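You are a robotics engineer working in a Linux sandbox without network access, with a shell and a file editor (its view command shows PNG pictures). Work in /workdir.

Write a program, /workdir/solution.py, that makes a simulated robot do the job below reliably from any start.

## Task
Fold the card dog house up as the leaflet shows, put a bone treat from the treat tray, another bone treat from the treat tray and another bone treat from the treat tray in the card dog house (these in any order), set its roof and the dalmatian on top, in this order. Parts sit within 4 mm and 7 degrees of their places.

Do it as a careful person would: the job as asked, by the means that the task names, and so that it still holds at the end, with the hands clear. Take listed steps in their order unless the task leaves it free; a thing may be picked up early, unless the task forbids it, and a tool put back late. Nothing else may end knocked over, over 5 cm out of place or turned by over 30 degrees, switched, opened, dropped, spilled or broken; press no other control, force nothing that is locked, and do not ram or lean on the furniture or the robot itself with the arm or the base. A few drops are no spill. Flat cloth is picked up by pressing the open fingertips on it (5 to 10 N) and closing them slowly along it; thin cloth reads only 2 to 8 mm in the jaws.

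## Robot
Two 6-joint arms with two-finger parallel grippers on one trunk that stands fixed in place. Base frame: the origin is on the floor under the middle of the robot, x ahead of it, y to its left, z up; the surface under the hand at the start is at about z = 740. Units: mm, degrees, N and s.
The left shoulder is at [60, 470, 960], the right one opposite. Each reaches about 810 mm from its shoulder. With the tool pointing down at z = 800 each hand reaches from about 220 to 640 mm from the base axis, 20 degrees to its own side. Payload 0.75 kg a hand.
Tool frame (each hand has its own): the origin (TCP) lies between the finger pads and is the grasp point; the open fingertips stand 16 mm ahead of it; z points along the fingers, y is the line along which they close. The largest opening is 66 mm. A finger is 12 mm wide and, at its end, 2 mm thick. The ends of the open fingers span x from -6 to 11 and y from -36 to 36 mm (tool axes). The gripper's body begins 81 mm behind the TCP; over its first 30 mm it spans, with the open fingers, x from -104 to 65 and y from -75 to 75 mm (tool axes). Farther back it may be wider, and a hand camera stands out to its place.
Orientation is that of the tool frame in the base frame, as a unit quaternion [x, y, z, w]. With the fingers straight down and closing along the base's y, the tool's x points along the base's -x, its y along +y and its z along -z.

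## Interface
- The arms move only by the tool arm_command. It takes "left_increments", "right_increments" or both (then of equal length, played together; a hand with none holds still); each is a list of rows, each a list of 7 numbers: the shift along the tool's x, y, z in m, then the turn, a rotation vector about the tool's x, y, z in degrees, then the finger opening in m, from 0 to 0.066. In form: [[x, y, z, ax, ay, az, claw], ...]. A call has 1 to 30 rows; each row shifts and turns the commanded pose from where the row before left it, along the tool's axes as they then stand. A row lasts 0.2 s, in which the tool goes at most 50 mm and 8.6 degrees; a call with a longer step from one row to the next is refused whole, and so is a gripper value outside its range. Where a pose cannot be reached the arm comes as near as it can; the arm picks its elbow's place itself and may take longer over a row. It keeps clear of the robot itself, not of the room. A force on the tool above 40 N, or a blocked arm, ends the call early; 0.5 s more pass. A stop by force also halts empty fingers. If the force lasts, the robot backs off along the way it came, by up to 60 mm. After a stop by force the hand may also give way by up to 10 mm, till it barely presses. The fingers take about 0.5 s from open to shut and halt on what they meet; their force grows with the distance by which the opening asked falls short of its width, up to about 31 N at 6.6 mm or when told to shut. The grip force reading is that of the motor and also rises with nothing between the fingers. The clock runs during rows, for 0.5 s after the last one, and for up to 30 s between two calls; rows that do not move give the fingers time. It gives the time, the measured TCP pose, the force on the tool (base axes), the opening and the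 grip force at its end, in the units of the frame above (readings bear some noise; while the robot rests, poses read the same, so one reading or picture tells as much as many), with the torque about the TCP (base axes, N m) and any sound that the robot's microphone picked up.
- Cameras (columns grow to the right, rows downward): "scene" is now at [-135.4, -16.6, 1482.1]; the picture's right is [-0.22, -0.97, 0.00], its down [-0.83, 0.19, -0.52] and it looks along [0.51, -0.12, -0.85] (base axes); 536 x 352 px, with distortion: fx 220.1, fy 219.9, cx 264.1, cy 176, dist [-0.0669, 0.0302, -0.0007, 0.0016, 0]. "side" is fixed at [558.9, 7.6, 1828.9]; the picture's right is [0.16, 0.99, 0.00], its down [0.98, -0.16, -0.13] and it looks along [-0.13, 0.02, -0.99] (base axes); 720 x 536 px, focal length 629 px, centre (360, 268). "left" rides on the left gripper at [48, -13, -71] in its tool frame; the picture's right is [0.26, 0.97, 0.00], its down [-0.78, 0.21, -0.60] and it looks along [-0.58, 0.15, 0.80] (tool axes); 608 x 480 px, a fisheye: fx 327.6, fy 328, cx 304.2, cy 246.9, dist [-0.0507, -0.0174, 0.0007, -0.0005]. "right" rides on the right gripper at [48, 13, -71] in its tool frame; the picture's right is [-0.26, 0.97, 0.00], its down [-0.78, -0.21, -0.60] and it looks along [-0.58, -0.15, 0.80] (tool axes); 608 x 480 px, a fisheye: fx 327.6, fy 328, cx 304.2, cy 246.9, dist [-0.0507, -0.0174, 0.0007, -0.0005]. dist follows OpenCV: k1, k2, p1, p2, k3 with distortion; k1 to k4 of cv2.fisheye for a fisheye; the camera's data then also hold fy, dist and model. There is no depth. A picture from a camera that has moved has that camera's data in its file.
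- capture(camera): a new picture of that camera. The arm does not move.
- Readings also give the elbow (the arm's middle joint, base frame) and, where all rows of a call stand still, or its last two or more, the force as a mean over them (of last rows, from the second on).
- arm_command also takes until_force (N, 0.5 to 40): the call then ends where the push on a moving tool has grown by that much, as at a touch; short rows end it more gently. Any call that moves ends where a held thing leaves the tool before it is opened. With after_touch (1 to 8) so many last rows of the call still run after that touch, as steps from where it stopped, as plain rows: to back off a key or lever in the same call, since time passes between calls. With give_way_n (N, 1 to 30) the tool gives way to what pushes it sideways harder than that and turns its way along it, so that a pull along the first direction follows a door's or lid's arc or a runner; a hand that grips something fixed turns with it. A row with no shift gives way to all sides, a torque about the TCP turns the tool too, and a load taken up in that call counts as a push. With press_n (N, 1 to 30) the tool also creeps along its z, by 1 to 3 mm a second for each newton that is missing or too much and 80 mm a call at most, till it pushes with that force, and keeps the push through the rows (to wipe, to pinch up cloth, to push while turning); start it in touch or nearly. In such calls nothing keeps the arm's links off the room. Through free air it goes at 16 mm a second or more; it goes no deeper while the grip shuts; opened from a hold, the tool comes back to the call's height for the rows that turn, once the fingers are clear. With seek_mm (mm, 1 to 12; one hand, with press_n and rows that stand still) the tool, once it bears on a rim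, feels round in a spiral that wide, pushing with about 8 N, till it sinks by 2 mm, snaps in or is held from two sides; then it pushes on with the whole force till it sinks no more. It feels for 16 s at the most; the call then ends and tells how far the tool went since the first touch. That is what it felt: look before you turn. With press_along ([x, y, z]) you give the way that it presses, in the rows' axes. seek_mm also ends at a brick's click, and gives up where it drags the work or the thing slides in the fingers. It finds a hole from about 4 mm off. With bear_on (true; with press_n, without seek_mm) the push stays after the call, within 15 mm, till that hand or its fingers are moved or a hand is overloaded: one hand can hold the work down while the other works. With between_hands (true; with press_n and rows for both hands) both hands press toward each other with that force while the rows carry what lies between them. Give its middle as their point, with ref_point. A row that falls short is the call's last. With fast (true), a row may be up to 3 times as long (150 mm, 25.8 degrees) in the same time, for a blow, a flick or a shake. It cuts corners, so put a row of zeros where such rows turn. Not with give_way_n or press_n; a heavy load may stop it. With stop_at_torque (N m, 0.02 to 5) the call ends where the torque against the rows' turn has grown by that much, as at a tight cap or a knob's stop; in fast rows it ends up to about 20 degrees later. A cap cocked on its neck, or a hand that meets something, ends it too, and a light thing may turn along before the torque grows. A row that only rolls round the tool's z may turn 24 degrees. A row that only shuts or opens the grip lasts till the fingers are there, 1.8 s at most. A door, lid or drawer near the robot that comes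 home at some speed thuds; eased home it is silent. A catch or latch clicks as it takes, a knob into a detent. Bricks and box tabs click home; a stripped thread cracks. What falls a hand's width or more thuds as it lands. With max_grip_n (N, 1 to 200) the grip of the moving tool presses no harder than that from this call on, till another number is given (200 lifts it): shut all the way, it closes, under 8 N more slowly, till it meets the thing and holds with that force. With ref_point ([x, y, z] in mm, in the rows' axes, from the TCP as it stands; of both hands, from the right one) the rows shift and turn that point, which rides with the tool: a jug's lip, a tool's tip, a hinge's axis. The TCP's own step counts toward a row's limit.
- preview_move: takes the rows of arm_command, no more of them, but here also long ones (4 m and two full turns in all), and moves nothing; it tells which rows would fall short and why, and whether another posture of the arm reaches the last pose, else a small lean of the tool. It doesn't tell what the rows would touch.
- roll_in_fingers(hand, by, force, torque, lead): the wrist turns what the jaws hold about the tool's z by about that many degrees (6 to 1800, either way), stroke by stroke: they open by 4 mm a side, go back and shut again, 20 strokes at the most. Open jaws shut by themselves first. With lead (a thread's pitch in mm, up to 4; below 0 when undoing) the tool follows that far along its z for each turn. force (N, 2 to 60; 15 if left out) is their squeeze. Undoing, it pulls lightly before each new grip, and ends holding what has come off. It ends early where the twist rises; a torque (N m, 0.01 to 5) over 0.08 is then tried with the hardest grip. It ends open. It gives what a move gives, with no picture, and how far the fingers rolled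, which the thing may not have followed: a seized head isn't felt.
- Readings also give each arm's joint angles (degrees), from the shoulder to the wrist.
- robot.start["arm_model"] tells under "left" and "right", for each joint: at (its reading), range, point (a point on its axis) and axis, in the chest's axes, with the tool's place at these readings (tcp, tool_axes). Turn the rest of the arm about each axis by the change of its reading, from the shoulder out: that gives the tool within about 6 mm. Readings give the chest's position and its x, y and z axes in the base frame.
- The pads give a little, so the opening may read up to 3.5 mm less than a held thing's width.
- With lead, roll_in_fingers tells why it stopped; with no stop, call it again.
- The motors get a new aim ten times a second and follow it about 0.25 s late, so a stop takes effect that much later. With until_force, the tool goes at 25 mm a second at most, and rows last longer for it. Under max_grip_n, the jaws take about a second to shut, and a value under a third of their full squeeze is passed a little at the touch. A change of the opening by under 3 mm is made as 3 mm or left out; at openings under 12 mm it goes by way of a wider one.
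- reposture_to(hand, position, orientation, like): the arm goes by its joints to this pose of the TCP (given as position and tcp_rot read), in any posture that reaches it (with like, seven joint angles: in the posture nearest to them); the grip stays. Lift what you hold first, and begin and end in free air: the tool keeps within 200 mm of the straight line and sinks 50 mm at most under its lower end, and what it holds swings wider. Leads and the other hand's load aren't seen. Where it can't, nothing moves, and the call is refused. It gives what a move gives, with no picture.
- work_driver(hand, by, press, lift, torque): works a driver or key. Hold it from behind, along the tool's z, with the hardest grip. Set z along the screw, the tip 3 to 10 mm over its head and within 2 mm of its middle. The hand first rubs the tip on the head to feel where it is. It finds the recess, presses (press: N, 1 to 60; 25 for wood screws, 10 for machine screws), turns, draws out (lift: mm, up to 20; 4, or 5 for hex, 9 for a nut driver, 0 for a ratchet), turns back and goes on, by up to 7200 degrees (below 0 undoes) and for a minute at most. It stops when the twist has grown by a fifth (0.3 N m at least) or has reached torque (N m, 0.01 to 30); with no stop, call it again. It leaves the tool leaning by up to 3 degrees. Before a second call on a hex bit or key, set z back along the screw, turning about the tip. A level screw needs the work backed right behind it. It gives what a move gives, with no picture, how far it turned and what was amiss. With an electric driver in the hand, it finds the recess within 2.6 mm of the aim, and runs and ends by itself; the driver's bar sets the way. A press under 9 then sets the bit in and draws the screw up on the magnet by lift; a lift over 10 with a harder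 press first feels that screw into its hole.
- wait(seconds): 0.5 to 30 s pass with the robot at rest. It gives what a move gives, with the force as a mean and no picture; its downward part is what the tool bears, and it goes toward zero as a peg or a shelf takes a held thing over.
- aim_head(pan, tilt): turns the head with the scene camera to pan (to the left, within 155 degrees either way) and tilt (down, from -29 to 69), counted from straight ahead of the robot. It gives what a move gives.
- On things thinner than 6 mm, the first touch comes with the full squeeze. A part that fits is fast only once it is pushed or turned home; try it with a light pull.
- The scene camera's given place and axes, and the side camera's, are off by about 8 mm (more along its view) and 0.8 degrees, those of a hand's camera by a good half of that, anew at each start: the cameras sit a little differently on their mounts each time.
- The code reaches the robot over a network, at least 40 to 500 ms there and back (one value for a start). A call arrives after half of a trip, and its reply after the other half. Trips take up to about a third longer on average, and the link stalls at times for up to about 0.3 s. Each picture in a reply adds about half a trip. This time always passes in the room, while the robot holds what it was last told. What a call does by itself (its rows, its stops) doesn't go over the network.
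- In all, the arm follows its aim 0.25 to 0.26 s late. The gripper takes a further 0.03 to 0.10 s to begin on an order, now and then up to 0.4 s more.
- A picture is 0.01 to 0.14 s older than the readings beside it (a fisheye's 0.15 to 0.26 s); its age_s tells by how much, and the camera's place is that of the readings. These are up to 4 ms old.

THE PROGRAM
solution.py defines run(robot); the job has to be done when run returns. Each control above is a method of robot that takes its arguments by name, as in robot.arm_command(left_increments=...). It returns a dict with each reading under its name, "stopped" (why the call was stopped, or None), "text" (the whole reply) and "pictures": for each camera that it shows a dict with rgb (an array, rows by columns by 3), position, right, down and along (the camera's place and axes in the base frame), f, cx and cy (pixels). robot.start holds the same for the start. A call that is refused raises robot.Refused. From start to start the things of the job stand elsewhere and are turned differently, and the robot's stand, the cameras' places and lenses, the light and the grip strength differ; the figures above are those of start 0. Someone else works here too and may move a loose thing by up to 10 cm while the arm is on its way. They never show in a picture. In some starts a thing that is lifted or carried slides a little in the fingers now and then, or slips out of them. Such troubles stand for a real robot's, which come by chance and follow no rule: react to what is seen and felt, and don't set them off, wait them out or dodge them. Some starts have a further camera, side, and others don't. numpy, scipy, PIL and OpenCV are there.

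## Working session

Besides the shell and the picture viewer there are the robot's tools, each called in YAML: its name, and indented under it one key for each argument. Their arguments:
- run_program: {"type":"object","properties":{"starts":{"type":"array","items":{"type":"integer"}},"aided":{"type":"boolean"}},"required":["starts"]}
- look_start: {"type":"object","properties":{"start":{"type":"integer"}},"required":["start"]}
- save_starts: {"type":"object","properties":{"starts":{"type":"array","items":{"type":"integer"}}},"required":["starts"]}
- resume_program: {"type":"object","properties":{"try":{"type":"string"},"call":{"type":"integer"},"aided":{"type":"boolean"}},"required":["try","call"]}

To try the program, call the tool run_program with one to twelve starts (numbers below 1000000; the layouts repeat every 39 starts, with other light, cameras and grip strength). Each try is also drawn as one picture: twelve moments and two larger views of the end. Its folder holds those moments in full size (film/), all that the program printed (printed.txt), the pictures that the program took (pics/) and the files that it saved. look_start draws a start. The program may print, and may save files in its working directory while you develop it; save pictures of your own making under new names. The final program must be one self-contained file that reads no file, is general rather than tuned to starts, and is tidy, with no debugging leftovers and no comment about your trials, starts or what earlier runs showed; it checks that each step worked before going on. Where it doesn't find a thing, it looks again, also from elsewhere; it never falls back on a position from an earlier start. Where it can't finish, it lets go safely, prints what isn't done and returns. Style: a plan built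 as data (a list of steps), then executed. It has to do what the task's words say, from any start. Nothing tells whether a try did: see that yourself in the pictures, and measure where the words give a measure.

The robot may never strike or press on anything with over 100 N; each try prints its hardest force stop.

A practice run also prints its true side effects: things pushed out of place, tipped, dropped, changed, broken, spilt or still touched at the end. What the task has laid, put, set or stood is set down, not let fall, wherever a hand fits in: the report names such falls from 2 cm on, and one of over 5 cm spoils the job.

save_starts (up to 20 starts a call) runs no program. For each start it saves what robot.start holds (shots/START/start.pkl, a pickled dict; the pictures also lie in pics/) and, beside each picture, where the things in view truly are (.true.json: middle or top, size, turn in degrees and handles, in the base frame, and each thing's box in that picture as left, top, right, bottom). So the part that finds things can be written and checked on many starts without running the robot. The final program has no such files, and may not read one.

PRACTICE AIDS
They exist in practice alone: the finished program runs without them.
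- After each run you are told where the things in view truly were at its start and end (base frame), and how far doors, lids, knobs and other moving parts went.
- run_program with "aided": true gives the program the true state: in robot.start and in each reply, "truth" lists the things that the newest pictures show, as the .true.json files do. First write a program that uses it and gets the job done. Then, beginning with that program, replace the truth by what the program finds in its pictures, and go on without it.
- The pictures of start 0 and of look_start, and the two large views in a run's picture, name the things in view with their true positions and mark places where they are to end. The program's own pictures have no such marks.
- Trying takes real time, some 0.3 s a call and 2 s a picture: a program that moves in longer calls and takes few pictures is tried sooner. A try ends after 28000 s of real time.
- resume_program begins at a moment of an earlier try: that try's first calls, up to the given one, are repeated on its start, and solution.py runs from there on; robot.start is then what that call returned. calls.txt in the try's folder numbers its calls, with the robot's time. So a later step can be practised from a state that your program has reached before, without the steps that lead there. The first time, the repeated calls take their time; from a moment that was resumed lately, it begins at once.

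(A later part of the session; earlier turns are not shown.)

```bash
cd /workdir && cat src/f_room.py src/g_parts.py src/h_bench.py
```

```text
# ---------------------------------------------------------------- keeping clear

STAND_FRONT, STAND_TOP = 180.0, 835.0


@functools.lru_cache(None)
def hand_shape(hand, opening):
    balls = [(52, -14 * SIDE[hand], -77, 13), (-82, 0, -112, 29), (-45, 0, -115, 18), (0, 0, -125, 34), (0, 0, -185, 38)]
    balls += [(x, y, -95, 16) for x in (-12, 8) for y in (-60, -36, -12, 12, 36, 60)]
    for s in ENDS:
        for depth in (8, 20, 35, 52, 72):
            r = 1.4 + 0.2 * depth
            balls += [(TIP[0] - 0.07 * depth + e * (3.4 + 0.08 * depth), s * (opening / 2 + 0.05 * depth + r),
                       TIP[2] - depth, r) for e in ENDS]
    return np.array(balls, float)


def hand_balls(hand, pose, opening):
    """The hand as balls: rows of x, y, z and radius."""
    balls = hand_shape(hand, round(opening))
    return np.c_[pose(balls[:, :3]), balls[:, 3]]


def lowest(hand, pose):
    balls = hand_balls(hand, pose, 66)
    return np.min(balls[:, 2] - balls[:, 3])


def gap_between(a, b):
    return np.min(np.linalg.norm(a[:, None, :3] - b[:, :3], axis=2) - a[:, None, 3] - b[:, 3])


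def gap_to_stand(balls):
    return np.min(np.hypot(np.maximum(balls[:, 0] - STAND_FRONT, 0), np.maximum(balls[:, 2] - STAND_TOP, 0)) - balls[:, 3])


def gap_to_box(balls, frame, half):
    outside = np.abs(frame.inv()(balls[:, :3])) - half
    return np.min(np.linalg.norm(np.maximum(outside, 0), axis=1) + np.minimum(outside.max(1), 0) - balls[:, 3])


def gap_to_panel(balls, frame, corners):
    local = frame.inv()(balls[:, :3])
    sides = unit(np.cross(np.roll(corners, -1, 0) - corners, UP))
    sides *= np.sign(np.sum(sides * (corners - corners.mean(0)), 1, keepdims=True))
    beside = np.maximum(np.sum((local[:, None] - corners) * sides, 2).max(1), 0)
    return np.min(np.hypot(beside, local[:, 2]) - balls[:, 3])


class Plan:
    """A map of the table seen from above, with the distance from each cell to the nearest other thing."""

    CELL = 4.0
    X, Y = np.arange(150, 800, CELL), np.arange(-700, 701, CELL)

    def __init__(self, camera, house):
        self.points = np.stack([*np.meshgrid(self.X, self.Y, indexing="ij"), np.full((len(self.X), len(self.Y)), TABLE)], -1)
        mat = camera.read("mat", self.points) > 0.5
        self.edge = np.percentile(self.X[mat[:, np.abs(self.Y) < 450].argmax(0)], 30)
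        cells = self.points.reshape(-1, 3)
        folds = house.belief["folds"] * (np.abs(house.belief["folds"]) > 6)
        own = hidden_by_panels(camera.pose.p, cells - 2 * UP, placed_panels(house.belief, folds)).reshape(mat.shape)
        self.own = cv2.dilate(own.astype(np.uint8), np.ones((7, 7), np.uint8)) > 0
        brightest = np.maximum(camera.read("red", self.points), camera.read("green", self.points))
        things = ~mat & ~self.own & (brightest > 70) & (self.points[..., 0] > self.edge + 16)
        self.things = cv2.morphologyEx(things.astype(np.uint8), cv2.MORPH_OPEN, np.ones((4, 4), np.uint8)) > 0
        self.distance = self.CELL * cv2.distanceTransform((~self.things).astype(np.uint8), cv2.DIST_L2, 5)

    def room(self, points):
        cells = (np.asarray(points, float)[..., :2] - (self.X[0], self.Y[0])) / self.CELL
        return sample(self.distance, np.clip(cells, 0, np.array(self.distance.shape) - 1)[..., ::-1])

    def gap(self, balls, height=115):
        """How far a hand keeps from the things on the table, taking all of them to be that high."""
        beside = self.room(balls[:, :3])
        return np.min(np.hypot(beside, np.maximum(balls[:, 2] - TABLE - height, 0)) - balls[:, 3])


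def viewpoint(target, azimuth, lean, distance):
    """The pose whose camera sees a target between the open fingertips, from that azimuth and distance."""
    R = rz(azimuth) @ ry(lean) @ aim(-UP, [1, 0, 0])
    return Frame(target - R @ (vec(48, 0, -71) + distance * vec(-sin(20), 0, cos(20))), R)


# ---------------------------------------------------------------- the loose parts

def blobs(camera, material, level, centre, reach, cell):
    """Patches of a material on a level: their poses (x along the patch), lengths and widths, the largest first."""
    axis = np.arange(-reach, reach + 1, cell)
    points = np.stack([*np.meshgrid(centre[0] + axis, centre[1] + axis), np.full((len(axis),) * 2, level)], -1)
    count, labels, stats, _ = cv2.connectedComponentsWithStats((camera.read(material, points) > 0.5).astype(np.uint8))
    found = []
    for label in 1 + np.argsort(-stats[1:count, cv2.CC_STAT_AREA]):
        patch = points[labels == label]
        if len(patch) * cell ** 2 > 300:
            spread, axes = np.linalg.eigh(np.cov(patch[:, :2].T))
            found.append((Frame(patch.mean(0), rz(atan2(axes[1, 1], axes[0, 1]))), *np.sqrt(12 * spread[::-1])))
    return found


class Part:
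    """A thing that stands in the room or rides in a hand."""

    def __init__(self, belief):
        self.belief = belief
        self.put(Frame(), np.ones(6))

    def put(self, pose, sigma):
        self.arm, self.base = None, pose
        self.belief.set(self.name, np.zeros(6), sigma)

    def pinched(self, arm, grip):
        """From now on the part lies flat between the fingers that were sent to this pose in its frame."""
        off = (self.pose @ grip).inv() @ arm.pose
        self.arm, self.base = arm, (grip @ Frame(off.p * (1, 0, 1), ry(rotvec(off.R)[1]))).inv()
        self.belief.set(self.name, np.zeros(6), [2, 0.3, 2, 0.5, 3, 0.5])

    def released(self):
        self.put(self.pose, [2, 2, 2, 2, 2, 2])

    def stray(self, reach, turn):
        """The spread of the pose after a slide in the fingers or a shift on the table."""
        return vec(reach / 2, 0, reach / 2, 0, turn / 2, 0) if self.arm else vec(reach / 2, reach / 2, 3, 3, 3, turn / 2)

    @property
    def blocks(self):
        return [self.name] + (self.arm.blocks if self.arm else [])

    @property
    def in_hand(self):
        return Frame().nudged(self.belief[self.name]) @ self.base

    @property
    def pose(self):
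        return self.arm.pose @ self.in_hand if self.arm else self.base.nudged(self.belief[self.name])

    def hand_for(self, pose):
        return pose @ self.in_hand.inv()


ROOF_SLOPE, ROOF_SPAN, ROOF_END = 33.9, 99.0, 60.7


def roof_edges():
    """Points on the rim of the roof's red faces: place, tangent, outward direction and the face's normal."""
    rows = []
    for s in ENDS:
        down, normal = vec(s * cos(ROOF_SLOPE), 0, -sin(ROOF_SLOPE)), vec(s * sin(ROOF_SLOPE), 0, cos(ROOF_SLOPE))
        along = vec(0, 1, 0)
        rows += [(ROOF_SPAN * down + y * along, along, down, normal) for y in np.linspace(-55, 55, 20)]
        rows += [(u * down + e * ROOF_END * along, down, e * along, normal) for e in ENDS for u in np.linspace(5, 92, 18)]
    return np.array(rows).transpose(1, 0, 2)


class Roof(Part):
    """Its origin is on the middle of the ridge, which runs along y."""

    name, spans = "roof", (16, 10, 6, 4, 3)
    corners = box_corners(80, 60, 0) - np.abs(box_corners(55, 0, 0))[:, ::-1]
    rim, tangent, out, normal = roof_edges()

    def facing(self, pose, eye):
        return np.sum(unit(pose.inv()(eye) - self.rim) * self.normal, 1) > 0.15

    def match(self, camera, span):
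        pose = self.pose
        uv, n = camera.across(pose(self.rim), self.tangent @ pose.R.T, self.out @ pose.R.T)
        steps, lines = scan(uv, n, span)
        beyond = lines + 2.5 * n[:, None]
        lit = np.maximum(sample(camera.layer("mat"), beyond), sample(camera.layer("red"), beyond) > 60)
        offset, strength = summit(-slope(camera.layer("warmth"), lines) * sample(camera.layer("roof"), lines - 3 * n[:, None]) * lit, steps)
        good = (strength > 7) & self.facing(pose, camera.pose.p) & camera.shows(pose(self.rim))
        return lambda: self.pose(self.rim[good]), (uv + n * offset[:, None])[good], n[good]

    def judge(self, camera, margin):
        def score(R, places):
            seen = self.facing(Frame(self.pose.p, R), camera.pose.p)
            inside, outside = ((self.rim + d * self.out)[seen] @ R.T + places for d in (-margin, margin))
            return (camera.read("roof", inside) * (1 - camera.read("roof", outside))).sum(1) / (seen.sum() + 1)
        return score

    def guess(self, camera, reach, turn):
        step = max(reach / 8, 3)
        return search(self.pose, self.judge(camera, step + 2), reach, step, np.arange(-turn, turn + 1, 5))[1]

    def borne_out(self, camera):
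        inside, outside = (self.pose((self.rim + d * self.out)[self.facing(self.pose, camera.pose.p)]) for d in (-3, 3))
        red, beyond = camera.read("roof", inside), camera.read("roof", outside)
        other = np.max([camera.read(name, inside) for name in ("mat", "card", "brown", "pale")], 0)
        return np.sum(red * (1 - beyond)) / (np.sum(np.maximum(red, other)) + 10)


def upright(points):
    return np.array([(x, 0, z) for x, z in points], float)


class Dog(Part):
    """A flat card in its x-z plane, with the head toward x; its origin is in its middle."""

    name, spans = "dog", (4, 3, 2)
    corners = box_corners(30, 0, 40)
    spots = upright([(-18.4, 9), (-12.4, 10.4), (-4.6, 9.2), (2.4, 11.4), (-24.4, 4.4), (-11.2, 4.4), (1.8, 4.4), (8.4, 6.8),
                     (-18, 1), (-4.8, 2.2), (8.6, 0.2), (14.2, 1.8), (-23.8, -2.8), (-9.6, -3), (-2.2, -3.4), (-16, -6.2),
                     (4.2, -5.6), (12.2, 39), (12.8, 26.4)])
    colours = {"pale": upright([*itertools.product(range(-22, 15, 7), (-12, -7, 0, 7)), *itertools.product((7, 18), (24, 31, 36))]),
               "mat": upright((x, -34) for x in range(-26, 27, 4)),
               "roof": upright([(9, 15), (12, 14), (14, 13), (14, 11), (17, 14), (19, 15)])}
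    ground = np.array([(x, y, -50) for x in range(-36, 37, 12) for y in (-16, 16)], float)

    def face(self, camera, points):
        """The points on the face that the camera sees."""
        return points + vec(0, np.sign(self.pose.inv()(camera.pose.p)[1]) * CARD / 2, 0)

    def match(self, camera, span):
        spots = self.face(camera, self.spots)
        steps = np.arange(-min(span, 4), min(span, 4) + 0.1, 0.25)
        pixels = camera.project(self.pose(spots))[:, None] + np.stack(np.meshgrid(steps, steps), -1).reshape(-1, 2)
        darkness = sample(camera.layer("spots"), pixels)
        seen = pixels[np.arange(len(spots)), darkness.argmax(1)]
        good = (darkness.max(1) > 0.12) & (np.abs(seen - pixels.mean(1)).max(1) < steps[-1])
        return lambda: self.pose(np.repeat(spots[good], 2, 0)), np.repeat(seen[good], 2, 0), np.tile(np.eye(2), (good.sum(), 1))

    def by_colour(self, camera, R, places):
        return sum(camera.read(name, points @ R.T + places).mean(1) for name, points in self.colours.items())

    def on_board(self, camera, centre):
        """Its likeliest pose among all that stand upright on a board with this middle."""
        def judge(R, places):
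            busy = camera.read("contrast", self.colours["pale"] @ R.T + places).mean(1)
            wood = camera.read("wood", self.ground @ R.T + places).mean(1)
            return (self.by_colour(camera, R, places) + busy) * np.minimum(wood / 0.6, 1)
        return search(Frame(centre), judge, 130, 4, np.arange(-180, 180, 8))[1]

    def guess(self, camera, reach, turn):
        def judge(R, places):
            spots = np.clip(camera.read("spots", self.spots @ R.T + places), -0.2, 0.3).mean(1)
            return spots + self.by_colour(camera, R, places) / 12
        edgewise = self.pose.p[2] > TABLE + 120 or self.arm
        plane = self.pose.R[:, [2, 0, 1]] if edgewise else np.eye(3)
        return search(self.pose, judge, reach, 1, np.arange(-turn, turn + 1, 3), plane=plane)[1]

    def borne_out(self, camera):
        return np.mean(camera.read("spots", self.pose(self.face(camera, self.spots))) > 0.12)


# ---------------------------------------------------------------- the workbench

TRAVEL = TABLE + 145
TOUCH = 5.0
DOWN = aim(-UP, [-1, 0, 0])
OTHER = {"left": "right", "right": "left"}
Load = collections.namedtuple("Load", "name origin depth least")    # where it was taken, how low it hangs, its least width


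class Bench(Body):
    """The robot with what it knows of the things on the table."""

    def __init__(self, robot):
        super().__init__(robot)
        self.belief.set("head", np.zeros(6), [7, 7, 10, 0.7, 0.7, 0.7])
        self.house, self.roof, self.dog = House(self.belief), Roof(self.belief), Dog(self.belief)
        self.plan, self.clear_height, self.loads, self.free_place = None, TRAVEL, {}, None

    def play(self, tracks, **options):
        try:
            super().play(tracks, **options)
        finally:
            lost = [self.loads.pop(hand).name for hand in list(self.loads) if self.arms[hand].width < self.loads[hand].least]
        if lost:
            raise Stopped(f"the {lost[0]} is not between the fingers")

    def view(self, name):
        return View(self.picture(name), self.arms.get(name))

    def over(self, hand, pose):
        """The pose above a given one at which the hand travels, drawn in if that is out of reach."""
        height = self.clear_height + (self.loads[hand].depth if hand in self.loads else 0)
        pose = pose.shifted(max(height - lowest(hand, pose), 0) * UP)
        inward = unit((shoulder(hand) - pose.p) * (1, 1, 0))
        return pose.shifted(1.1 * np.clip(self.arms[hand].joints_for(pose)[1] - REACH, 0, 60) * inward)

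    def rise(self, *hands):
        arms = [arm for arm in map(self.arms.get, hands) if self.over(arm.hand, arm.target).p[2] > arm.target.p[2] + 5]
        if any(arm.push.any() for arm in arms):
            self.move(speed=5, **{arm.hand: Goal(arm.target.shifted(6 * UP)) for arm in arms})
        if arms:
            self.move(**{arm.hand: self.over(arm.hand, arm.target) for arm in arms})

    def travel(self, **goals):
        self.rise(*goals)
        self.swing(**{hand: Goal(self.over(hand, goal.pose), goal.opening) for hand, goal in goals.items()})

    def park(self, *hands):
        goals = {hand: Goal(Frame([250, 400 * SIDE[hand], 1010], DOWN)) for hand in hands}
        goals = {hand: goal for hand, goal in goals.items() if np.linalg.norm(goal.pose.p - self.arms[hand].target.p) > 25}
        if goals:
            self.travel(**goals)

    def bear(self, hand, goal):
        """Sets a hand down at a goal, learns from the touch how high it truly is, and presses as the goal says."""
        arm, level = self.arms[hand], goal.pose(TIP)[2]
        for _ in range(4):
            self.move(speed=3, rest=1, **{hand: Goal(goal.pose, goal.opening, -TOUCH * UP)})
            above = arm.pose(TIP)[2] - level
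            if above > 9:
                raise Stopped(f"something lies under the {hand} hand")
            self.belief.loosen(arm.blocks[1], [0, 0, 2, 0, 0, 0])
            self.belief.refine(self.belief.copy(), arm.blocks, lambda: (arm.pose(TIP)[2:] - level) / 0.4, soft=50)
            arm.wanted = arm.joints_for(goal.pose)[0]
            if above > -1:
                break
        self.move(rest=1, **{hand: goal})

    def pinch(self, hand):
        """Shuts the fingers on a gable."""
        self.move(rest=2, **{hand: Goal(self.arms[hand].target, 0)})
        if not 0.2 < self.arms[hand].width < 8:
            raise Stopped("the gable is not between the fingers")

    def grasp(self, hand, load, part=None, grip=None):
        """Goes down on a thing, shuts the fingers on it and lifts it."""
        above = load.origin @ Frame([0, 0, -12])
        self.move(free=True, **{hand: above})
        self.settle(hand, above, 1.2)
        self.move(speed=6, **{hand: load.origin})
        if self.arms[hand].pose.p[2] > load.origin.p[2] + 7:
            raise Stopped(f"the fingers don't get round the {load.name}")
        self.move(rest=3, **{hand: Goal(load.origin, 0)})
        self.loads[hand] = load
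        if part:
            part.pinched(self.arms[hand], grip)
        self.move(speed=8, **{hand: load.origin.shifted(24 * UP)})

    def put_back(self, hand):
        origin = self.loads[hand].origin
        self.travel(**{hand: Goal(origin)})
        self.move(free=True, **{hand: origin.shifted(24 * UP)})
        self.settle(hand, origin.shifted(20 * UP))
        self.move(speed=4, **{hand: origin})
        self.let_go(hand)

    def let_go(self, hand, opening=36):
        arm = self.arms[hand]
        if arm.push.any():
            self.move(rest=1, **{hand: Goal(arm.target)})
        self.move(rest=2, **{hand: Goal(arm.target, opening)})
        self.loads.pop(hand, None)
        self.rise(hand)

    def reachable(self, hand, poses):
        """The first of these poses that lies well inside the arm's range, or else the one that comes nearest."""
        return max(poses, key=lambda pose: min(self.arms[hand].margin(pose), 12))

    def relocate(self, view, reach, step, turns, lifts=(0,)):
        """Looks for the house around its last place; returns how well the picture bears out what was found."""
        _, guess = self.house.find(view.posed(self.belief), reach, step, turns, lifts)
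        self.belief.loosen("house", [reach / 2, reach / 2, np.ptp(turns) / 4])
        fit(self.belief, view, self.house, (10, 6, 4, 3) if view.arm else (4, 3), guess)
        return self.house.borne_out(view.posed(self.belief))

    def overview(self):
        self.park(*SIDE)
        return self.view("scene").posed(self.belief)

    def search_house(self, view, shapes):
        """Looks for the house ever more widely, folded in any of these ways; says whether it was found."""
        before, best = self.belief.copy(), (0.6, None)
        for reach, turn in ((40, 18), (130, 48), (300, 90)):
            for angles in shapes if before.sigma("house")[0] < 2 * reach and best[0] < 0.85 else ():
                self.house.set_folds(angles, 8)
                quality = self.relocate(view, reach, 10, np.arange(-turn, turn + 1, 6))
                if quality > best[0]:
                    best = (quality + 0.01, self.belief.copy())
                self.belief.adopt(before)
        if best[1]:
            self.belief.adopt(best[1])
        return bool(best[1])

    def survey(self, shapes=({},)):
        """Finds the house and maps the table with the head's camera."""
        self.park(*SIDE)
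        for _ in range(2):
            view = self.view("scene")
            if self.search_house(view, shapes):
                self.plan = Plan(view.posed(self.belief), self.house)
                return view.posed(self.belief)
            self.take(self.robot.aim_head(pan=np.clip(self.house.place[1] / 12, -20, 20), tilt=58))
            self.belief.set("head", np.zeros(6), [7, 7, 10, 0.7, 0.7, 0.7])
        raise Stopped("the card house is not to be seen")

    def look(self, hand, unrest=1.0):
        """Refines the house's pose and the arm's error with a picture from the hand; returns the view."""
        view, place = self.view(hand), self.house.place
        self.belief.loosen("house", unrest * vec(2, 2, 1.2))
        self.belief.loosen("folds", unrest * 0.7 * (np.abs(self.belief["folds"]) > 5) * (not self.house.finished))
        before, doubt = self.belief.copy(), self.belief.sigma("house")[0] + self.belief.sigma(view.blocks[0])[0] * 10
        fit(self.belief, view, self.house)
        quality, direct = self.house.borne_out(view.posed(self.belief)), self.belief.copy()
        if quality < 0.75:
            self.belief.adopt(before)
            other = self.relocate(view, 42, 6, np.arange(-12, 13, 4), (-12, 0, 12))
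            if other < quality + 0.1:
                self.belief.adopt(direct)
            quality = max(quality, other)
        if quality < 0.45 or np.linalg.norm((self.house.place - place)[:2]) > 20 + 2 * doubt:
            self.belief.adopt(before)
            raise Stopped("the house is not where it was")
        return view

    def spot(self, view, part, reach=0, turn=0):
        """Refines a part's pose with a picture, searching around it if need be; says whether it was seen."""
        before, best = self.belief.copy(), (0.6, None)
        for wide in (False, True) if reach else (False,):
            guess = part.guess(view.posed(self.belief), reach, turn) if wide else None
            if wide:
                self.belief.loosen(part.name, part.stray(reach, turn))
            fit(self.belief, view, part, part.spans, guess)
            quality = part.borne_out(view.posed(self.belief))
            if quality > best[0]:
                best = (quality + 0.05, self.belief.copy())
            self.belief.adopt(before)
            if quality > 0.8:
                break
        if best[1]:
            self.belief.adopt(best[1])
        return bool(best[1])

    def approach(self, hand, frame, hover, near=None, tolerance=0.8):
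        """Takes a hand down to goals in a frame that follows the house, looking on the way."""
        self.travel(**{hand: hover.within(frame())})
        self.look(hand)
        self.move(free=True, **{hand: hover.within(frame())})
        if near:
            self.look(hand)
            if np.linalg.norm(near.pose.p - hover.pose.p) > 15:
                self.move(free=True, **{hand: near.within(frame())})
            self.settle(hand, near.within(frame()).pose, tolerance)
```

```bash
cd /workdir && cat src/i_shift.py src/j_fold.py
```

```text
# ---------------------------------------------------------------- moving the house about

MAT_FRICTION = 0.3
STAND_EDGE, EASY_REACH = 205.0, 408.0
SPOTS = np.stack(np.meshgrid(np.arange(304, 481, 8.0), np.arange(-120, 201, 8.0)), -1).reshape(-1, 2)


def room_to_turn(bench, spots):
    """How far the house keeps from other things while it turns on these spots."""
    return bench.plan.room(spots) - np.linalg.norm(bench.house.footprint, axis=1).max()


def best_place(bench, yaw, poses, fingers=()):
    """The place (x, y, yaw) with room for the house and for fingers beside it, where hands reach poses around it."""
    spots = np.vstack([bench.house.place[:2], SPOTS])
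    taken = np.vstack([bench.house.footprint @ rz(yaw).T, *fingers])[:, :2]
    merits = (np.minimum(bench.plan.room(spots[:, None] + taken).min(1), 20) + np.clip(room_to_turn(bench, spots), -20, 14) / 2
              + np.minimum(spots[:, 0] - bench.plan.edge - 0.62 * np.linalg.norm(taken, axis=1).max(), 0) / 2
              - np.maximum(spots[:, 0] - EASY_REACH, 0) / 6
              - np.linalg.norm(spots - (390, 15), axis=1) / 25 - np.linalg.norm(spots - spots[0], axis=1) / 15)
    best = (-np.inf, None)
    for k in np.argsort(-merits):
        if merits[k] < best[0]:
            break
        margin = min(bench.arms[hand].margin(on_table(*spots[k], 0) @ pose) for hand, pose in poses)
        best = max(best, (merits[k] + 6 * min(margin - 4, 0), k))
    return np.r_[spots[best[1]], yaw]


def ways_to(bench, goal):
    """The ways to a place (x, y, yaw): over to where there is room to turn, round either way, and on."""
    start, spots = bench.house.place, np.vstack([goal[:2], SPOTS[SPOTS[:, 0] > bench.plan.edge + 85]])
    turn = wrap(goal[2] - start[2])
    merits = np.minimum(room_to_turn(bench, spots), 12) - np.linalg.norm(spots - goal[:2], axis=1) / 8
    pivot = spots[np.argmax(merits - np.maximum(spots[:, 0] - EASY_REACH, 0) / 2)]
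    if abs(turn) < 15:
        pivot = (start + goal)[:2] / 2
    for turn in [turn] if abs(turn) < 150 else [turn, turn - 360 * np.sign(turn)]:
        stops = np.array([start, [*pivot, start[2]], [*pivot, start[2] + turn], [*goal[:2], start[2] + turn]])
        counts = np.ceil(np.linalg.norm(np.diff(stops, axis=0) / (15, 15, 9), axis=1)).astype(int)
        yield np.vstack([start] + [np.linspace(a, b, count + 1)[1:] for a, b, count in zip(stops, stops[1:], counts)])


def best_way(ways, holds, merit):
    """The hold that gets farthest along one of the ways; merit(hold, place) is below zero where it can't be kept."""
    best = (0, None, None)
    for way in ways:
        for hold in holds:
            merits = list(itertools.takewhile(lambda m: m >= 0, (merit(hold, place) for place in way)))
            score = len(merits) / len(way) + 0.1 * min(merits) if len(merits) > 1 else 0
            if score > best[0]:
                best = (score, hold, way[:len(merits)])
    if best[1] is None:
        raise Stopped("the house is out of reach")
    return best[1:]


def steer(bench, goal, press=6):
    """Slides and turns the flat blank with the shut fingers of both hands pressed on it."""
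    house = bench.house

    def fingertips(hold, place):
        azimuth, radius, leans = hold
        spoke = rz(azimuth + place[2] - house.place[2]) @ vec(radius, 0, 0)
        return {hand: touch(on_table(*place).p + SIDE[hand] * spoke + UP, rx(-SIDE[hand] * lean) @ DOWN, 0)
                for hand, lean in zip(SIDE, leans)}

    def merit(hold, place):
        poses = {hand: g.pose for hand, g in fingertips(hold, place).items()}
        margin = min(bench.arms[hand].margin(pose) for hand, pose in poses.items())
        if margin < 3 or min(pose.p[0] for pose in poses.values()) < max(STAND_EDGE + 30, bench.plan.edge + 5):
            return -1
        balls = [hand_balls(hand, pose, 0) for hand, pose in poses.items()]
        apart = gap_between(*balls)
        clear = min(map(bench.plan.gap, balls))
        return -1 if apart < 22 else min(margin / 20, 1) / 4 + np.clip(clear / 50 + 0.5, 0, 1) - sum(hold[2]) / 1000 + 0.1

    holds = itertools.product(range(30, 151, 10), (98, 84), ((6, 4), (6, 20), (20, 4), (20, 20), (6, 32)))
    hold, way = best_way(ways_to(bench, goal), list(holds), merit)
    bench.travel(**fingertips(hold, house.place))
    for hand in SIDE:
        bench.look(hand)
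    way += np.linspace(house.place - way[0], np.zeros(3), len(way))
    stages = [fingertips(hold, place) for place in way]
    bench.move(free=True, **{hand: g.shifted(8 * UP) for hand, g in stages[0].items()})
    bench.move(speed=4, rest=1, **{hand: Goal(g.pose, 0, -press * UP) for hand, g in stages[0].items()})
    track = {hand: [Goal(b[hand].pose, 0, press * (MAT_FRICTION * unit(b[hand].pose.p - a[hand].pose.p) - UP))
                    for a, b in zip(stages, stages[1:])] for hand in SIDE}
    try:
        bench.move(speed=8, rest=2, **track)
        short = {hand: (goals[-1].pose(TIP) - bench.arms[hand].pose(TIP)) * (1, 1, 0) for hand, goals in track.items()}
        if 5 < max(map(np.linalg.norm, short.values())) < 30:
            bench.move(speed=4, rest=2, **{hand: track[hand][-1].shifted(short[hand]) for hand in SIDE})
    finally:
        left, right = (arm.pose(TIP) for arm in bench.arms.values())
        yaw = way[0][2] + atan2(*(left - right)[1::-1]) - hold[0]
        house.put(on_table(*(left + right)[:2] / 2, yaw), [10, 10, 8])
    bench.move(rest=1, **{hand: Goal(Frame(arm.pose.p, arm.target.R).shifted(4 * UP)) for hand, arm in bench.arms.items()})


def carry(bench, goal):
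    """Slides and turns the house, holding it by the peak of a standing gable."""
    house = bench.house

    def grip(hold):
        _, end, flip, lean = hold
        axes = aim([sin(lean), -end * cos(lean), 0], [flip, 0, 0])
        return house.pose.inv() @ house.panel("gable", end) @ Frame(vec(0, end * (GABLE_APEX - 14), 0), axes)

    def merit(hold, place):
        margin = bench.arms[hold[0]].margin(on_table(*place) @ grips[hold])
        return -1 if margin < 4 else min(margin / 20, 1) / 2 + 0.5 - abs(hold[3]) / 50

    standing = [end for end in ENDS if house.fold("gable", end) > 60]
    free = [hand for hand in SIDE if hand not in bench.loads]
    grips = {hold: grip(hold) for hold in itertools.product(free, standing, ENDS, (0, -20, 20))}
    hold, way = best_way(ways_to(bench, goal), list(grips), merit)
    hand, arm = hold[0], bench.arms[hold[0]]
    bench.park(OTHER[hand])
    bench.travel(**{hand: Goal(house.pose @ grips[hold], 40)})
    bench.look(hand)
    way += np.linspace(house.place - way[0], np.zeros(3), len(way))
    held = grip(hold)
    bench.move(free=True, **{hand: house.pose @ held})
    bench.pinch(hand)
    poses = [(on_table(*place) @ held).shifted(3 * UP) for place in way]
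    try:
        bench.move(speed=15, rest=1, **{hand: poses + [poses[-1].shifted(-3 * UP)]})
    finally:
        house.put(arm.pose @ held.inv(), [6, 6, 4])
    bench.let_go(hand, 40)


def bring(bench, choose, tolerance=(14, 14, 5)):
    """Takes the house to the place (x, y, yaw) that choose() names after each survey."""
    for _ in range(7):
        bench.survey()
        goal = choose()
        miss = goal - bench.house.place
        if np.all(np.abs([*miss[:2], wrap(miss[2])]) < tolerance):
            return
        (carry if max(bench.house.fold("gable", end) for end in ENDS) > 60 else steer)(bench, goal)
    raise Stopped("the house can't be brought into place")


# ---------------------------------------------------------------- folding
# The left hand folds while the right one holds the card. Goals are given in a flap's frame:
# the house's frame turned so that its y points out along that flap, toward the left hand.

FLAP_TURN = {("gable", 1): 0, ("gable", -1): 180, ("outer", 1): -90, ("outer", -1): 90}
FLAP_YAW = {"gable": 10, "outer": 0}
FLAP_REACH = {"gable": GABLE_APEX, "outer": WALL_END}
GABLE_NIP, WALL_NIP = 6.0, 3.0
GABLE_UPRIGHT, EAR_SQUARE, WALL_CURLED = 83.0, 72.0, 78.0
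WALL_CHAIN = ("outer", "top", "inner")


def leaning(lean, yaw=0):
    return rz(yaw) @ rx(-lean) @ DOWN


HOLD_POINT = vec(-112, -18, 2.5)
FLAT_HOLDS = [touch(HOLD_POINT, rx(aside) @ ry(-back) @ rz(yaw) @ DOWN, 10)
              for yaw, back, aside in ((-30, 20, 0), (-30, 10, 0), (-60, 10, 10), (-90, 0, 10))]


def gable_hold(x):
    return Goal(Frame([x, -38, 68], aim([0, sin(30), -cos(30)], [0, 1, 0])), 36)


def gable_stroke(angle, radius=None, out=0, up=0, nip=0, down=0):
    """The outer fingertip on the gable's sloping edge, and later behind its face, with the gable at this angle."""
    def at(angles, values):
        return np.interp(angle, angles, values)
    radius, yaw = radius or at([40, 75], [96.4, 84]), at([0, 40, 90], [-34, -28, 0])
    point = vec(at([60, 100], [10, 0]), GABLE_HINGE + radius * cos(angle) + at([40, 90], [0, 1]) * sin(angle),
                radius * sin(angle) + at([30, 90], [-1, 1]) * abs(cos(angle)))
    push = nip * unit(HOLD_POINT - point) - down * UP
    return touch(point + out * rz(yaw)[:, 1] + up * UP, leaning(at([0, 30, 70], [5, 18, 36]), yaw), at([100, 135], [50, 24]), 1, push)


def ear_stroke(end, angle):
    """The shut fingers behind the ear of the gable at this end of the flap's x, with the ear at this angle."""
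    point = vec(end * GABLE_HINGE, EAR_HINGE - 7, 22) + rz(end * angle) @ vec(12 * end, 36, 0)
    return touch(point, aim([0, -sin(25), -cos(25)], [0, -1, 0]), 0)


def wall_stroke(y, z, lean, opening=60, finger=1, nip=0, down=0):
    return touch([0, y, z], leaning(lean), opening, finger, [0, -nip, -down])


def along(angle):
    return vec(cos(angle), sin(angle))


def inner_face(outer, bend, depth):
    """A point (y, z) just off the inner wall's back, this far from its hinge."""
    return (vec(WALL_HINGE, 0) + (TOP_HINGE - WALL_HINGE) * along(outer) + (INNER_HINGE - TOP_HINGE) * along(outer + bend / 2)
            + depth * along(outer + bend) + 2 * along(outer + bend - 90))


WALL_BACK = inner_face(90, 70, 18)


def wall_foot(outer, bend):
    """Where a push raises the whole wall: behind the inner panel's foot or, once that is curled, behind the outer one."""
    if bend < WALL_CURLED:
        return inner_face(outer, bend, min(36 * cos(bend), 22))
    return np.maximum(vec(WALL_HINGE, 0) + 44 * along(outer) + 2 * along(outer - 90), 2)


def wall_pinch(z, opening):
    return wall_stroke(WALL_HINGE + 1.5, z, 0, opening)


FOLDING_POSES = [(hand, Frame(R=rz(FLAP_YAW[kind])) @ goal.pose) for kind, hand, goals in (
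    ("gable", "right", [FLAT_HOLDS[1]]),
    ("gable", "left", [gable_stroke(angle) for angle in (0, 90, 158)]),
    ("outer", "right", [gable_hold(GABLE_HINGE)]),
    ("outer", "left", [wall_pinch(5, 36), wall_stroke(WALL_END, 0, 5), wall_stroke(150, 45, 40)]),
    ("outer", "left", [ear_stroke(end, angle) for end in ENDS for angle in (-30, 150)])) for goal in goals]


def present(bench, flap):
    """Turns a flap toward the left hand; returns the function that gives the flap's frame."""
    kind, yaw = flap[0], FLAP_YAW[flap[0]] - FLAP_TURN[flap]
    fingers = [rz(FLAP_YAW[kind]) @ vec(x, FLAP_REACH[kind] + 14, 0) for x in (-8, 8)]
    bring(bench, lambda: best_place(bench, yaw, FOLDING_POSES, fingers))
    return lambda: bench.house.pose @ Frame(R=rz(FLAP_TURN[flap]))


def stroke(bench, frame, goals, **pace):
    """Moves the left hand while the right one leans against its push."""
    holder, goals = bench.arms["right"], [goal.within(frame) for goal in goals]
    holding = [Goal(holder.target, None, holder.push[2] * UP - 0.5 * goal.push * (1, 1, 0)) for goal in goals]
    bench.move(left=goals, right=holding, **pace)


def inspect(bench, frame, goal, hinges, choices):
    """Measures some folds with a picture from the left hand."""
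    house, belief = bench.house, bench.belief
    bench.travel(left=goal.within(frame()))
    view, before = bench.view("left"), belief.copy()
    for shifted in (False, True):
        if shifted:
            bench.relocate(view, 42, 6, np.arange(-16, 17, 4))
        house.measure(view.posed(belief), hinges, choices)
        house.set_folds({hinge: house.fold(*hinge) for hinge in hinges}, 10)
        belief.loosen("house", [5, 5, 3])
        fit(belief, view, house)
        house.measure(view.posed(belief), hinges, choices)
        if house.borne_out(view.posed(belief)) > 0.78:
            return [house.fold(*hinge) for hinge in hinges]
        belief.adopt(before)
    raise Stopped("the fold can't be made out")


def hold_flat(bench, frame):
    margins = [min(bench.arms["right"].margin(frame() @ hold.pose), 8) for hold in FLAT_HOLDS]
    hold = FLAT_HOLDS[np.argmax(margins)]
    bench.approach("right", frame, hold.shifted(18 * UP), hold.shifted(7 * UP), 1.5)
    bench.bear("right", Goal(hold.pose, None, -13 * UP).within(frame()))


def came_up(camera, frame, radius):
    """Whether the mat shows where a flap lay, this far out."""
    patch = frame([(x, radius + y, 0) for x in range(-30, 31, 6) for y in range(-15, 16, 6)])
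    return camera.read("mat", patch).sum() > camera.read("card", patch).sum()


def lift_gable(bench, frame, hinge):
    """Lifts a flat gable by its edge until the fingertip is behind it."""
    for _ in range(6):
        bench.approach("left", frame, gable_stroke(0, out=7, up=18), gable_stroke(0, out=4, up=7))
        bench.bear("left", gable_stroke(0, out=3, down=2).within(frame()))
        way = [gable_stroke(a, nip=GABLE_NIP * np.interp(a, [25, 55], [1, 0])) for a in (0.6, 1.2, 1.8, 2.4, 3, *range(6, 61, 6))]
        stroke(bench, frame(), [gable_stroke(0, nip=GABLE_NIP, down=2)] * 3 + way, speed=3.5)
        camera = bench.view("left").posed(bench.belief)
        if came_up(camera, frame(), 119):
            return
        bench.house.measure(camera, [hinge], np.arange(0, 32, 2))
    raise Stopped("the gable doesn't come up")


def inspect_gable(bench, frame, end):
    angle, = inspect(bench, frame, touch([30, 85, 190], leaning(8), 66), [("gable", end)], np.arange(0, 125, 1.5))
    bench.house.set_folds({("ear", sx, end): -13 * min(angle / 90, 1) ** 3 for sx in ENDS}, 6)
    return angle


def mind_gable(bench, end):
    """Finds how far a gable stands after a stroke that was cut short."""
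    bench.survey([{("gable", end): angle} for angle in range(0, 121, 20)])
    inspect_gable(bench, present(bench, ("gable", end)), end)


def raise_gable(bench, end):
    """Bends a gable over so far that it springs back to upright."""
    house, hinge, bend = bench.house, ("gable", end), 153
    if house.fold(*hinge) > GABLE_UPRIGHT:
        return
    frame = present(bench, hinge)
    hold_flat(bench, frame)
    for _ in range(5):
        first = house.fold(*hinge) - 14
        if first < 10:
            lift_gable(bench, frame, hinge)
            first = 60
        else:
            bench.approach("left", frame, gable_stroke(first, 130))
            bench.move(speed=15, left=gable_stroke(first, 88).within(frame()))
        over = [gable_stroke(a, np.interp(a, [40, 75], [88, 84])).within(frame()) for a in np.linspace(first, bend, 14)]
        bench.move(speed=7, left=over[1:])
        bench.wait(14)
        back = [gable_stroke(a) for a in np.linspace(bend, 74, 8)] + [gable_stroke(74, 125)]
        bench.move(speed=9, left=[goal.within(frame()) for goal in back])
        angle = inspect_gable(bench, frame, end)
        if angle > GABLE_UPRIGHT:
            return bench.rise("right")
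        if angle > 65:
            bend = min(bend + (90 - angle) * 1.3, 166)
    raise Stopped("the gable doesn't stay up")


def hold_gable(bench, frame, end):
    goal = gable_hold(end * GABLE_HINGE)
    bench.approach("right", frame, goal.shifted(35 * UP), goal, 1.2)
    bench.pinch("right")
    bench.move(rest=1, right=Goal(bench.arms["right"].target, 0, -10 * UP))


def fold_ear(bench, frame, side, end):
    """Bends one ear in so far that it springs back to square, while the right hand holds its gable."""
    hinge, bend = ("ear", side, -side * end), 145
    for _ in range(4):
        if bench.house.fold(*hinge) > EAR_SQUARE:
            return
        hold_gable(bench, frame, end)
        first = bench.house.fold(*hinge) - 20
        bench.approach("left", frame, ear_stroke(end, first))
        bench.move(speed=5, left=[ear_stroke(end, a).within(frame()) for a in np.linspace(first, bend, 18)])
        bench.wait(10)
        bench.move(speed=7, left=[ear_stroke(end, a).within(frame()) for a in np.linspace(bend, 62, 9)])
        bench.rise("left")
        bench.let_go("right")
        overview = touch([0, 95, 150], aim([0, -sin(10), -cos(10)], [0, -1, 0]), 66)
        angle, = inspect(bench, frame, overview, [hinge], np.arange(-20, 140, 2))
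        if angle > 55:
            bend = min(bend + 85 - angle, 162)
    if bench.house.fold(*hinge) <= EAR_SQUARE:
        raise Stopped("an ear doesn't stay in")


def fold_ears(bench, side):
    frame = present(bench, ("outer", side))
    for end in (1, -1):
        fold_ear(bench, frame, side, end)


def lift_wall(bench, frame):
    """Lifts a flat wall by the edge of its inner panel until the outer fingertip is under it."""
    length = WALL_END - INNER_HINGE
    bench.approach("left", frame, wall_stroke(WALL_END - 10, 17, 5), wall_stroke(WALL_END + 3.5, 6, 5))
    bench.bear("left", wall_stroke(WALL_END + 2.5, -1, 5, down=1).within(frame()))
    way = [wall_stroke(WALL_END, -1, 5, nip=WALL_NIP, down=1)] * 2
    way += [wall_stroke(WALL_END - 0.5, z, 5, nip=WALL_NIP) for z in (0, 1, 2)]
    way += [wall_stroke(INNER_HINGE + (length - 0.8) * cos(a), length * sin(a), np.interp(a, [0, 40], [5, 25]),
                        nip=WALL_NIP * np.interp(a, [15, 40], [1, 0.2])) for a in np.linspace(4, 40, 8)]
    way += [wall_stroke(*inner_face(0, bend, depth), lean) for bend, depth, lean in ((44, 45, 32), (48, 36, 38))]
    stroke(bench, frame(), way, speed=5)


def reach_behind_wall(bench, frame, outer, bend):
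    """Takes the outer fingertip down beside a wall that stands partly bent."""
    edge, top = inner_face(outer, bend, WALL_END - INNER_HINGE), inner_face(outer, bend, 0)
    y, z, lean = max(edge[0], top[0]) + 14, max(edge[1], top[1]), np.interp(outer + bend, [15, 40], [25, 40])
    bench.approach("left", frame, wall_stroke(y, z + 8, lean))
    bench.move(speed=8, left=wall_stroke(y, np.clip(z - 14, 2, wall_foot(outer, bend)[1]), lean).within(frame()))


def raise_wall(bench, frame, outer, bend):
    """Pushes the wall up from behind, and checks that it has left the table."""
    way = [wall_stroke(*wall_foot(a, bend), 40) for a in np.linspace(outer, max(outer, 74), 7)]
    bench.move(speed=4.5, left=[goal.within(frame) for goal in way])
    if not came_up(bench.view("left").posed(bench.belief), frame, 112):
        raise Stopped("the wall doesn't come up")


def squeeze(bench, goals, **pace):
    """Moves the left hand on through goals even where the card gives way between its fingers."""
    for goal in goals:
        try:
            bench.move(left=goal, **pace)
        except Stopped as stop:
            if "left the tool" not in str(stop):
                raise
            bench.move(left=goal[-1], **pace)


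def roll_wall(bench, frame):
    """Rolls the inner panel over the ears, changes fingers on its back, and pushes it down inside."""
    way = [wall_stroke(*inner_face(*state), 40) for state in ((82, 48, 24), (88, 54, 23), (90, 62, 21))]
    way += [wall_stroke(*WALL_BACK, 40, opening) for opening in np.linspace(60, 14, 10)]
    way += [wall_stroke(*WALL_BACK, lean, 14) for lean in np.linspace(36, 0, 10)]
    way += [wall_stroke(WALL_BACK[0] - 14, WALL_BACK[1], 0, opening, -1) for opening in np.linspace(14, 54, 11)]
    way += [wall_stroke(WALL_BACK[0] - 12, 39, 0, opening, -1) for opening in np.linspace(54, 37, 6)]
    bench.move(speed=4.5, left=[goal.within(frame) for goal in way])


def tuck_wall(bench, frame):
    """Holds up a wall whose inner panel hangs over the ears already, and pushes that down inside."""
    way = [wall_stroke(WALL_HINGE + 3, 44, 40, opening) for opening in np.linspace(60, 37, 6)]
    way += [wall_stroke(WALL_HINGE + 3, 40, lean, 37) for lean in np.linspace(36, 0, 10)]
    bench.move(speed=4.5, left=[goal.within(frame) for goal in way])


def shut_wall(bench, frame):
    """Pinches the wall shut at its foot; says whether it did shut."""
    bench.move(speed=4.5, rest=1, left=[wall_pinch(z, 36).within(frame) for z in (20, 4)])
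    closing = [[Goal(wall_pinch(4, max(opening, 7)).pose, opening).within(frame) for opening in part]
               for part in (range(32, 7, -4), (0,))]
    squeeze(bench, closing, speed=3, rest=3)
    width = bench.arms["left"].width
    bench.let_go("left", max(width + 18, 24))
    return width < 12


def seat_wall(bench, frame):
    """Presses on the wall's top, over its two tabs."""
    press = touch([0, 66.5, 53], aim(-UP, [0, -1, 0]), 50)
    bench.approach("left", frame, press.shifted(19 * UP), press.shifted(7 * UP))
    bench.move(speed=2, rest=4, left=[Goal(press.pose, None, -force * UP).within(frame()) for force in (3, 9)])
    bench.rise("left")


def mind_wall(bench, side):
    """Finds how a wall stands after a stroke that was cut short."""
    def shapes(outer_step, top_step, inners):
        return [shape for shape in itertools.product(range(0, 91, outer_step), range(0, 91, top_step), inners)
                if shape[2] < shape[1] + 10]
    hinges = [(part, side) for part in WALL_CHAIN]
    bench.survey([dict(zip(hinges, shape)) for shape in shapes(30, 30, (3, 60))])
    overview = touch([30, 95, 190], leaning(8), 66)
    inspect(bench, present(bench, ("outer", side)), overview, hinges, shapes(5, 6, (3, 30, 60, 90)))


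def fold_wall(bench, side):
    """Raises a wall, rolls it over the ears and presses its two tabs home."""
    house, frame = bench.house, present(bench, ("outer", side))
    hold_gable(bench, frame, -1)
    outer, top, inner = (max(house.fold(part, side), 0) for part in WALL_CHAIN)
    bend, stays_shut = top + inner, min(outer, top, inner) > 83
    if outer < 70:
        bench.clicks = 0
    if outer + bend < 15:
        lift_wall(bench, frame)
    else:
        reach_behind_wall(bench, frame, outer, bend)
    raise_wall(bench, frame(), outer, max(bend, 48))
    (roll_wall if bend < WALL_CURLED else tuck_wall)(bench, frame())
    shut = shut_wall(bench, frame())
    house.set_folds({(part, side): 90 for part in WALL_CHAIN}, 1.5)
    house.set_folds({("ear", side, end): 90 for end in ENDS}, 0.5)
    if not shut:
        raise Stopped("the wall doesn't shut")
    seat_wall(bench, frame)
    bench.let_go("right")
    if bench.clicks < 2 and not stays_shut:
        raise Stopped("the wall's tabs didn't click")
```

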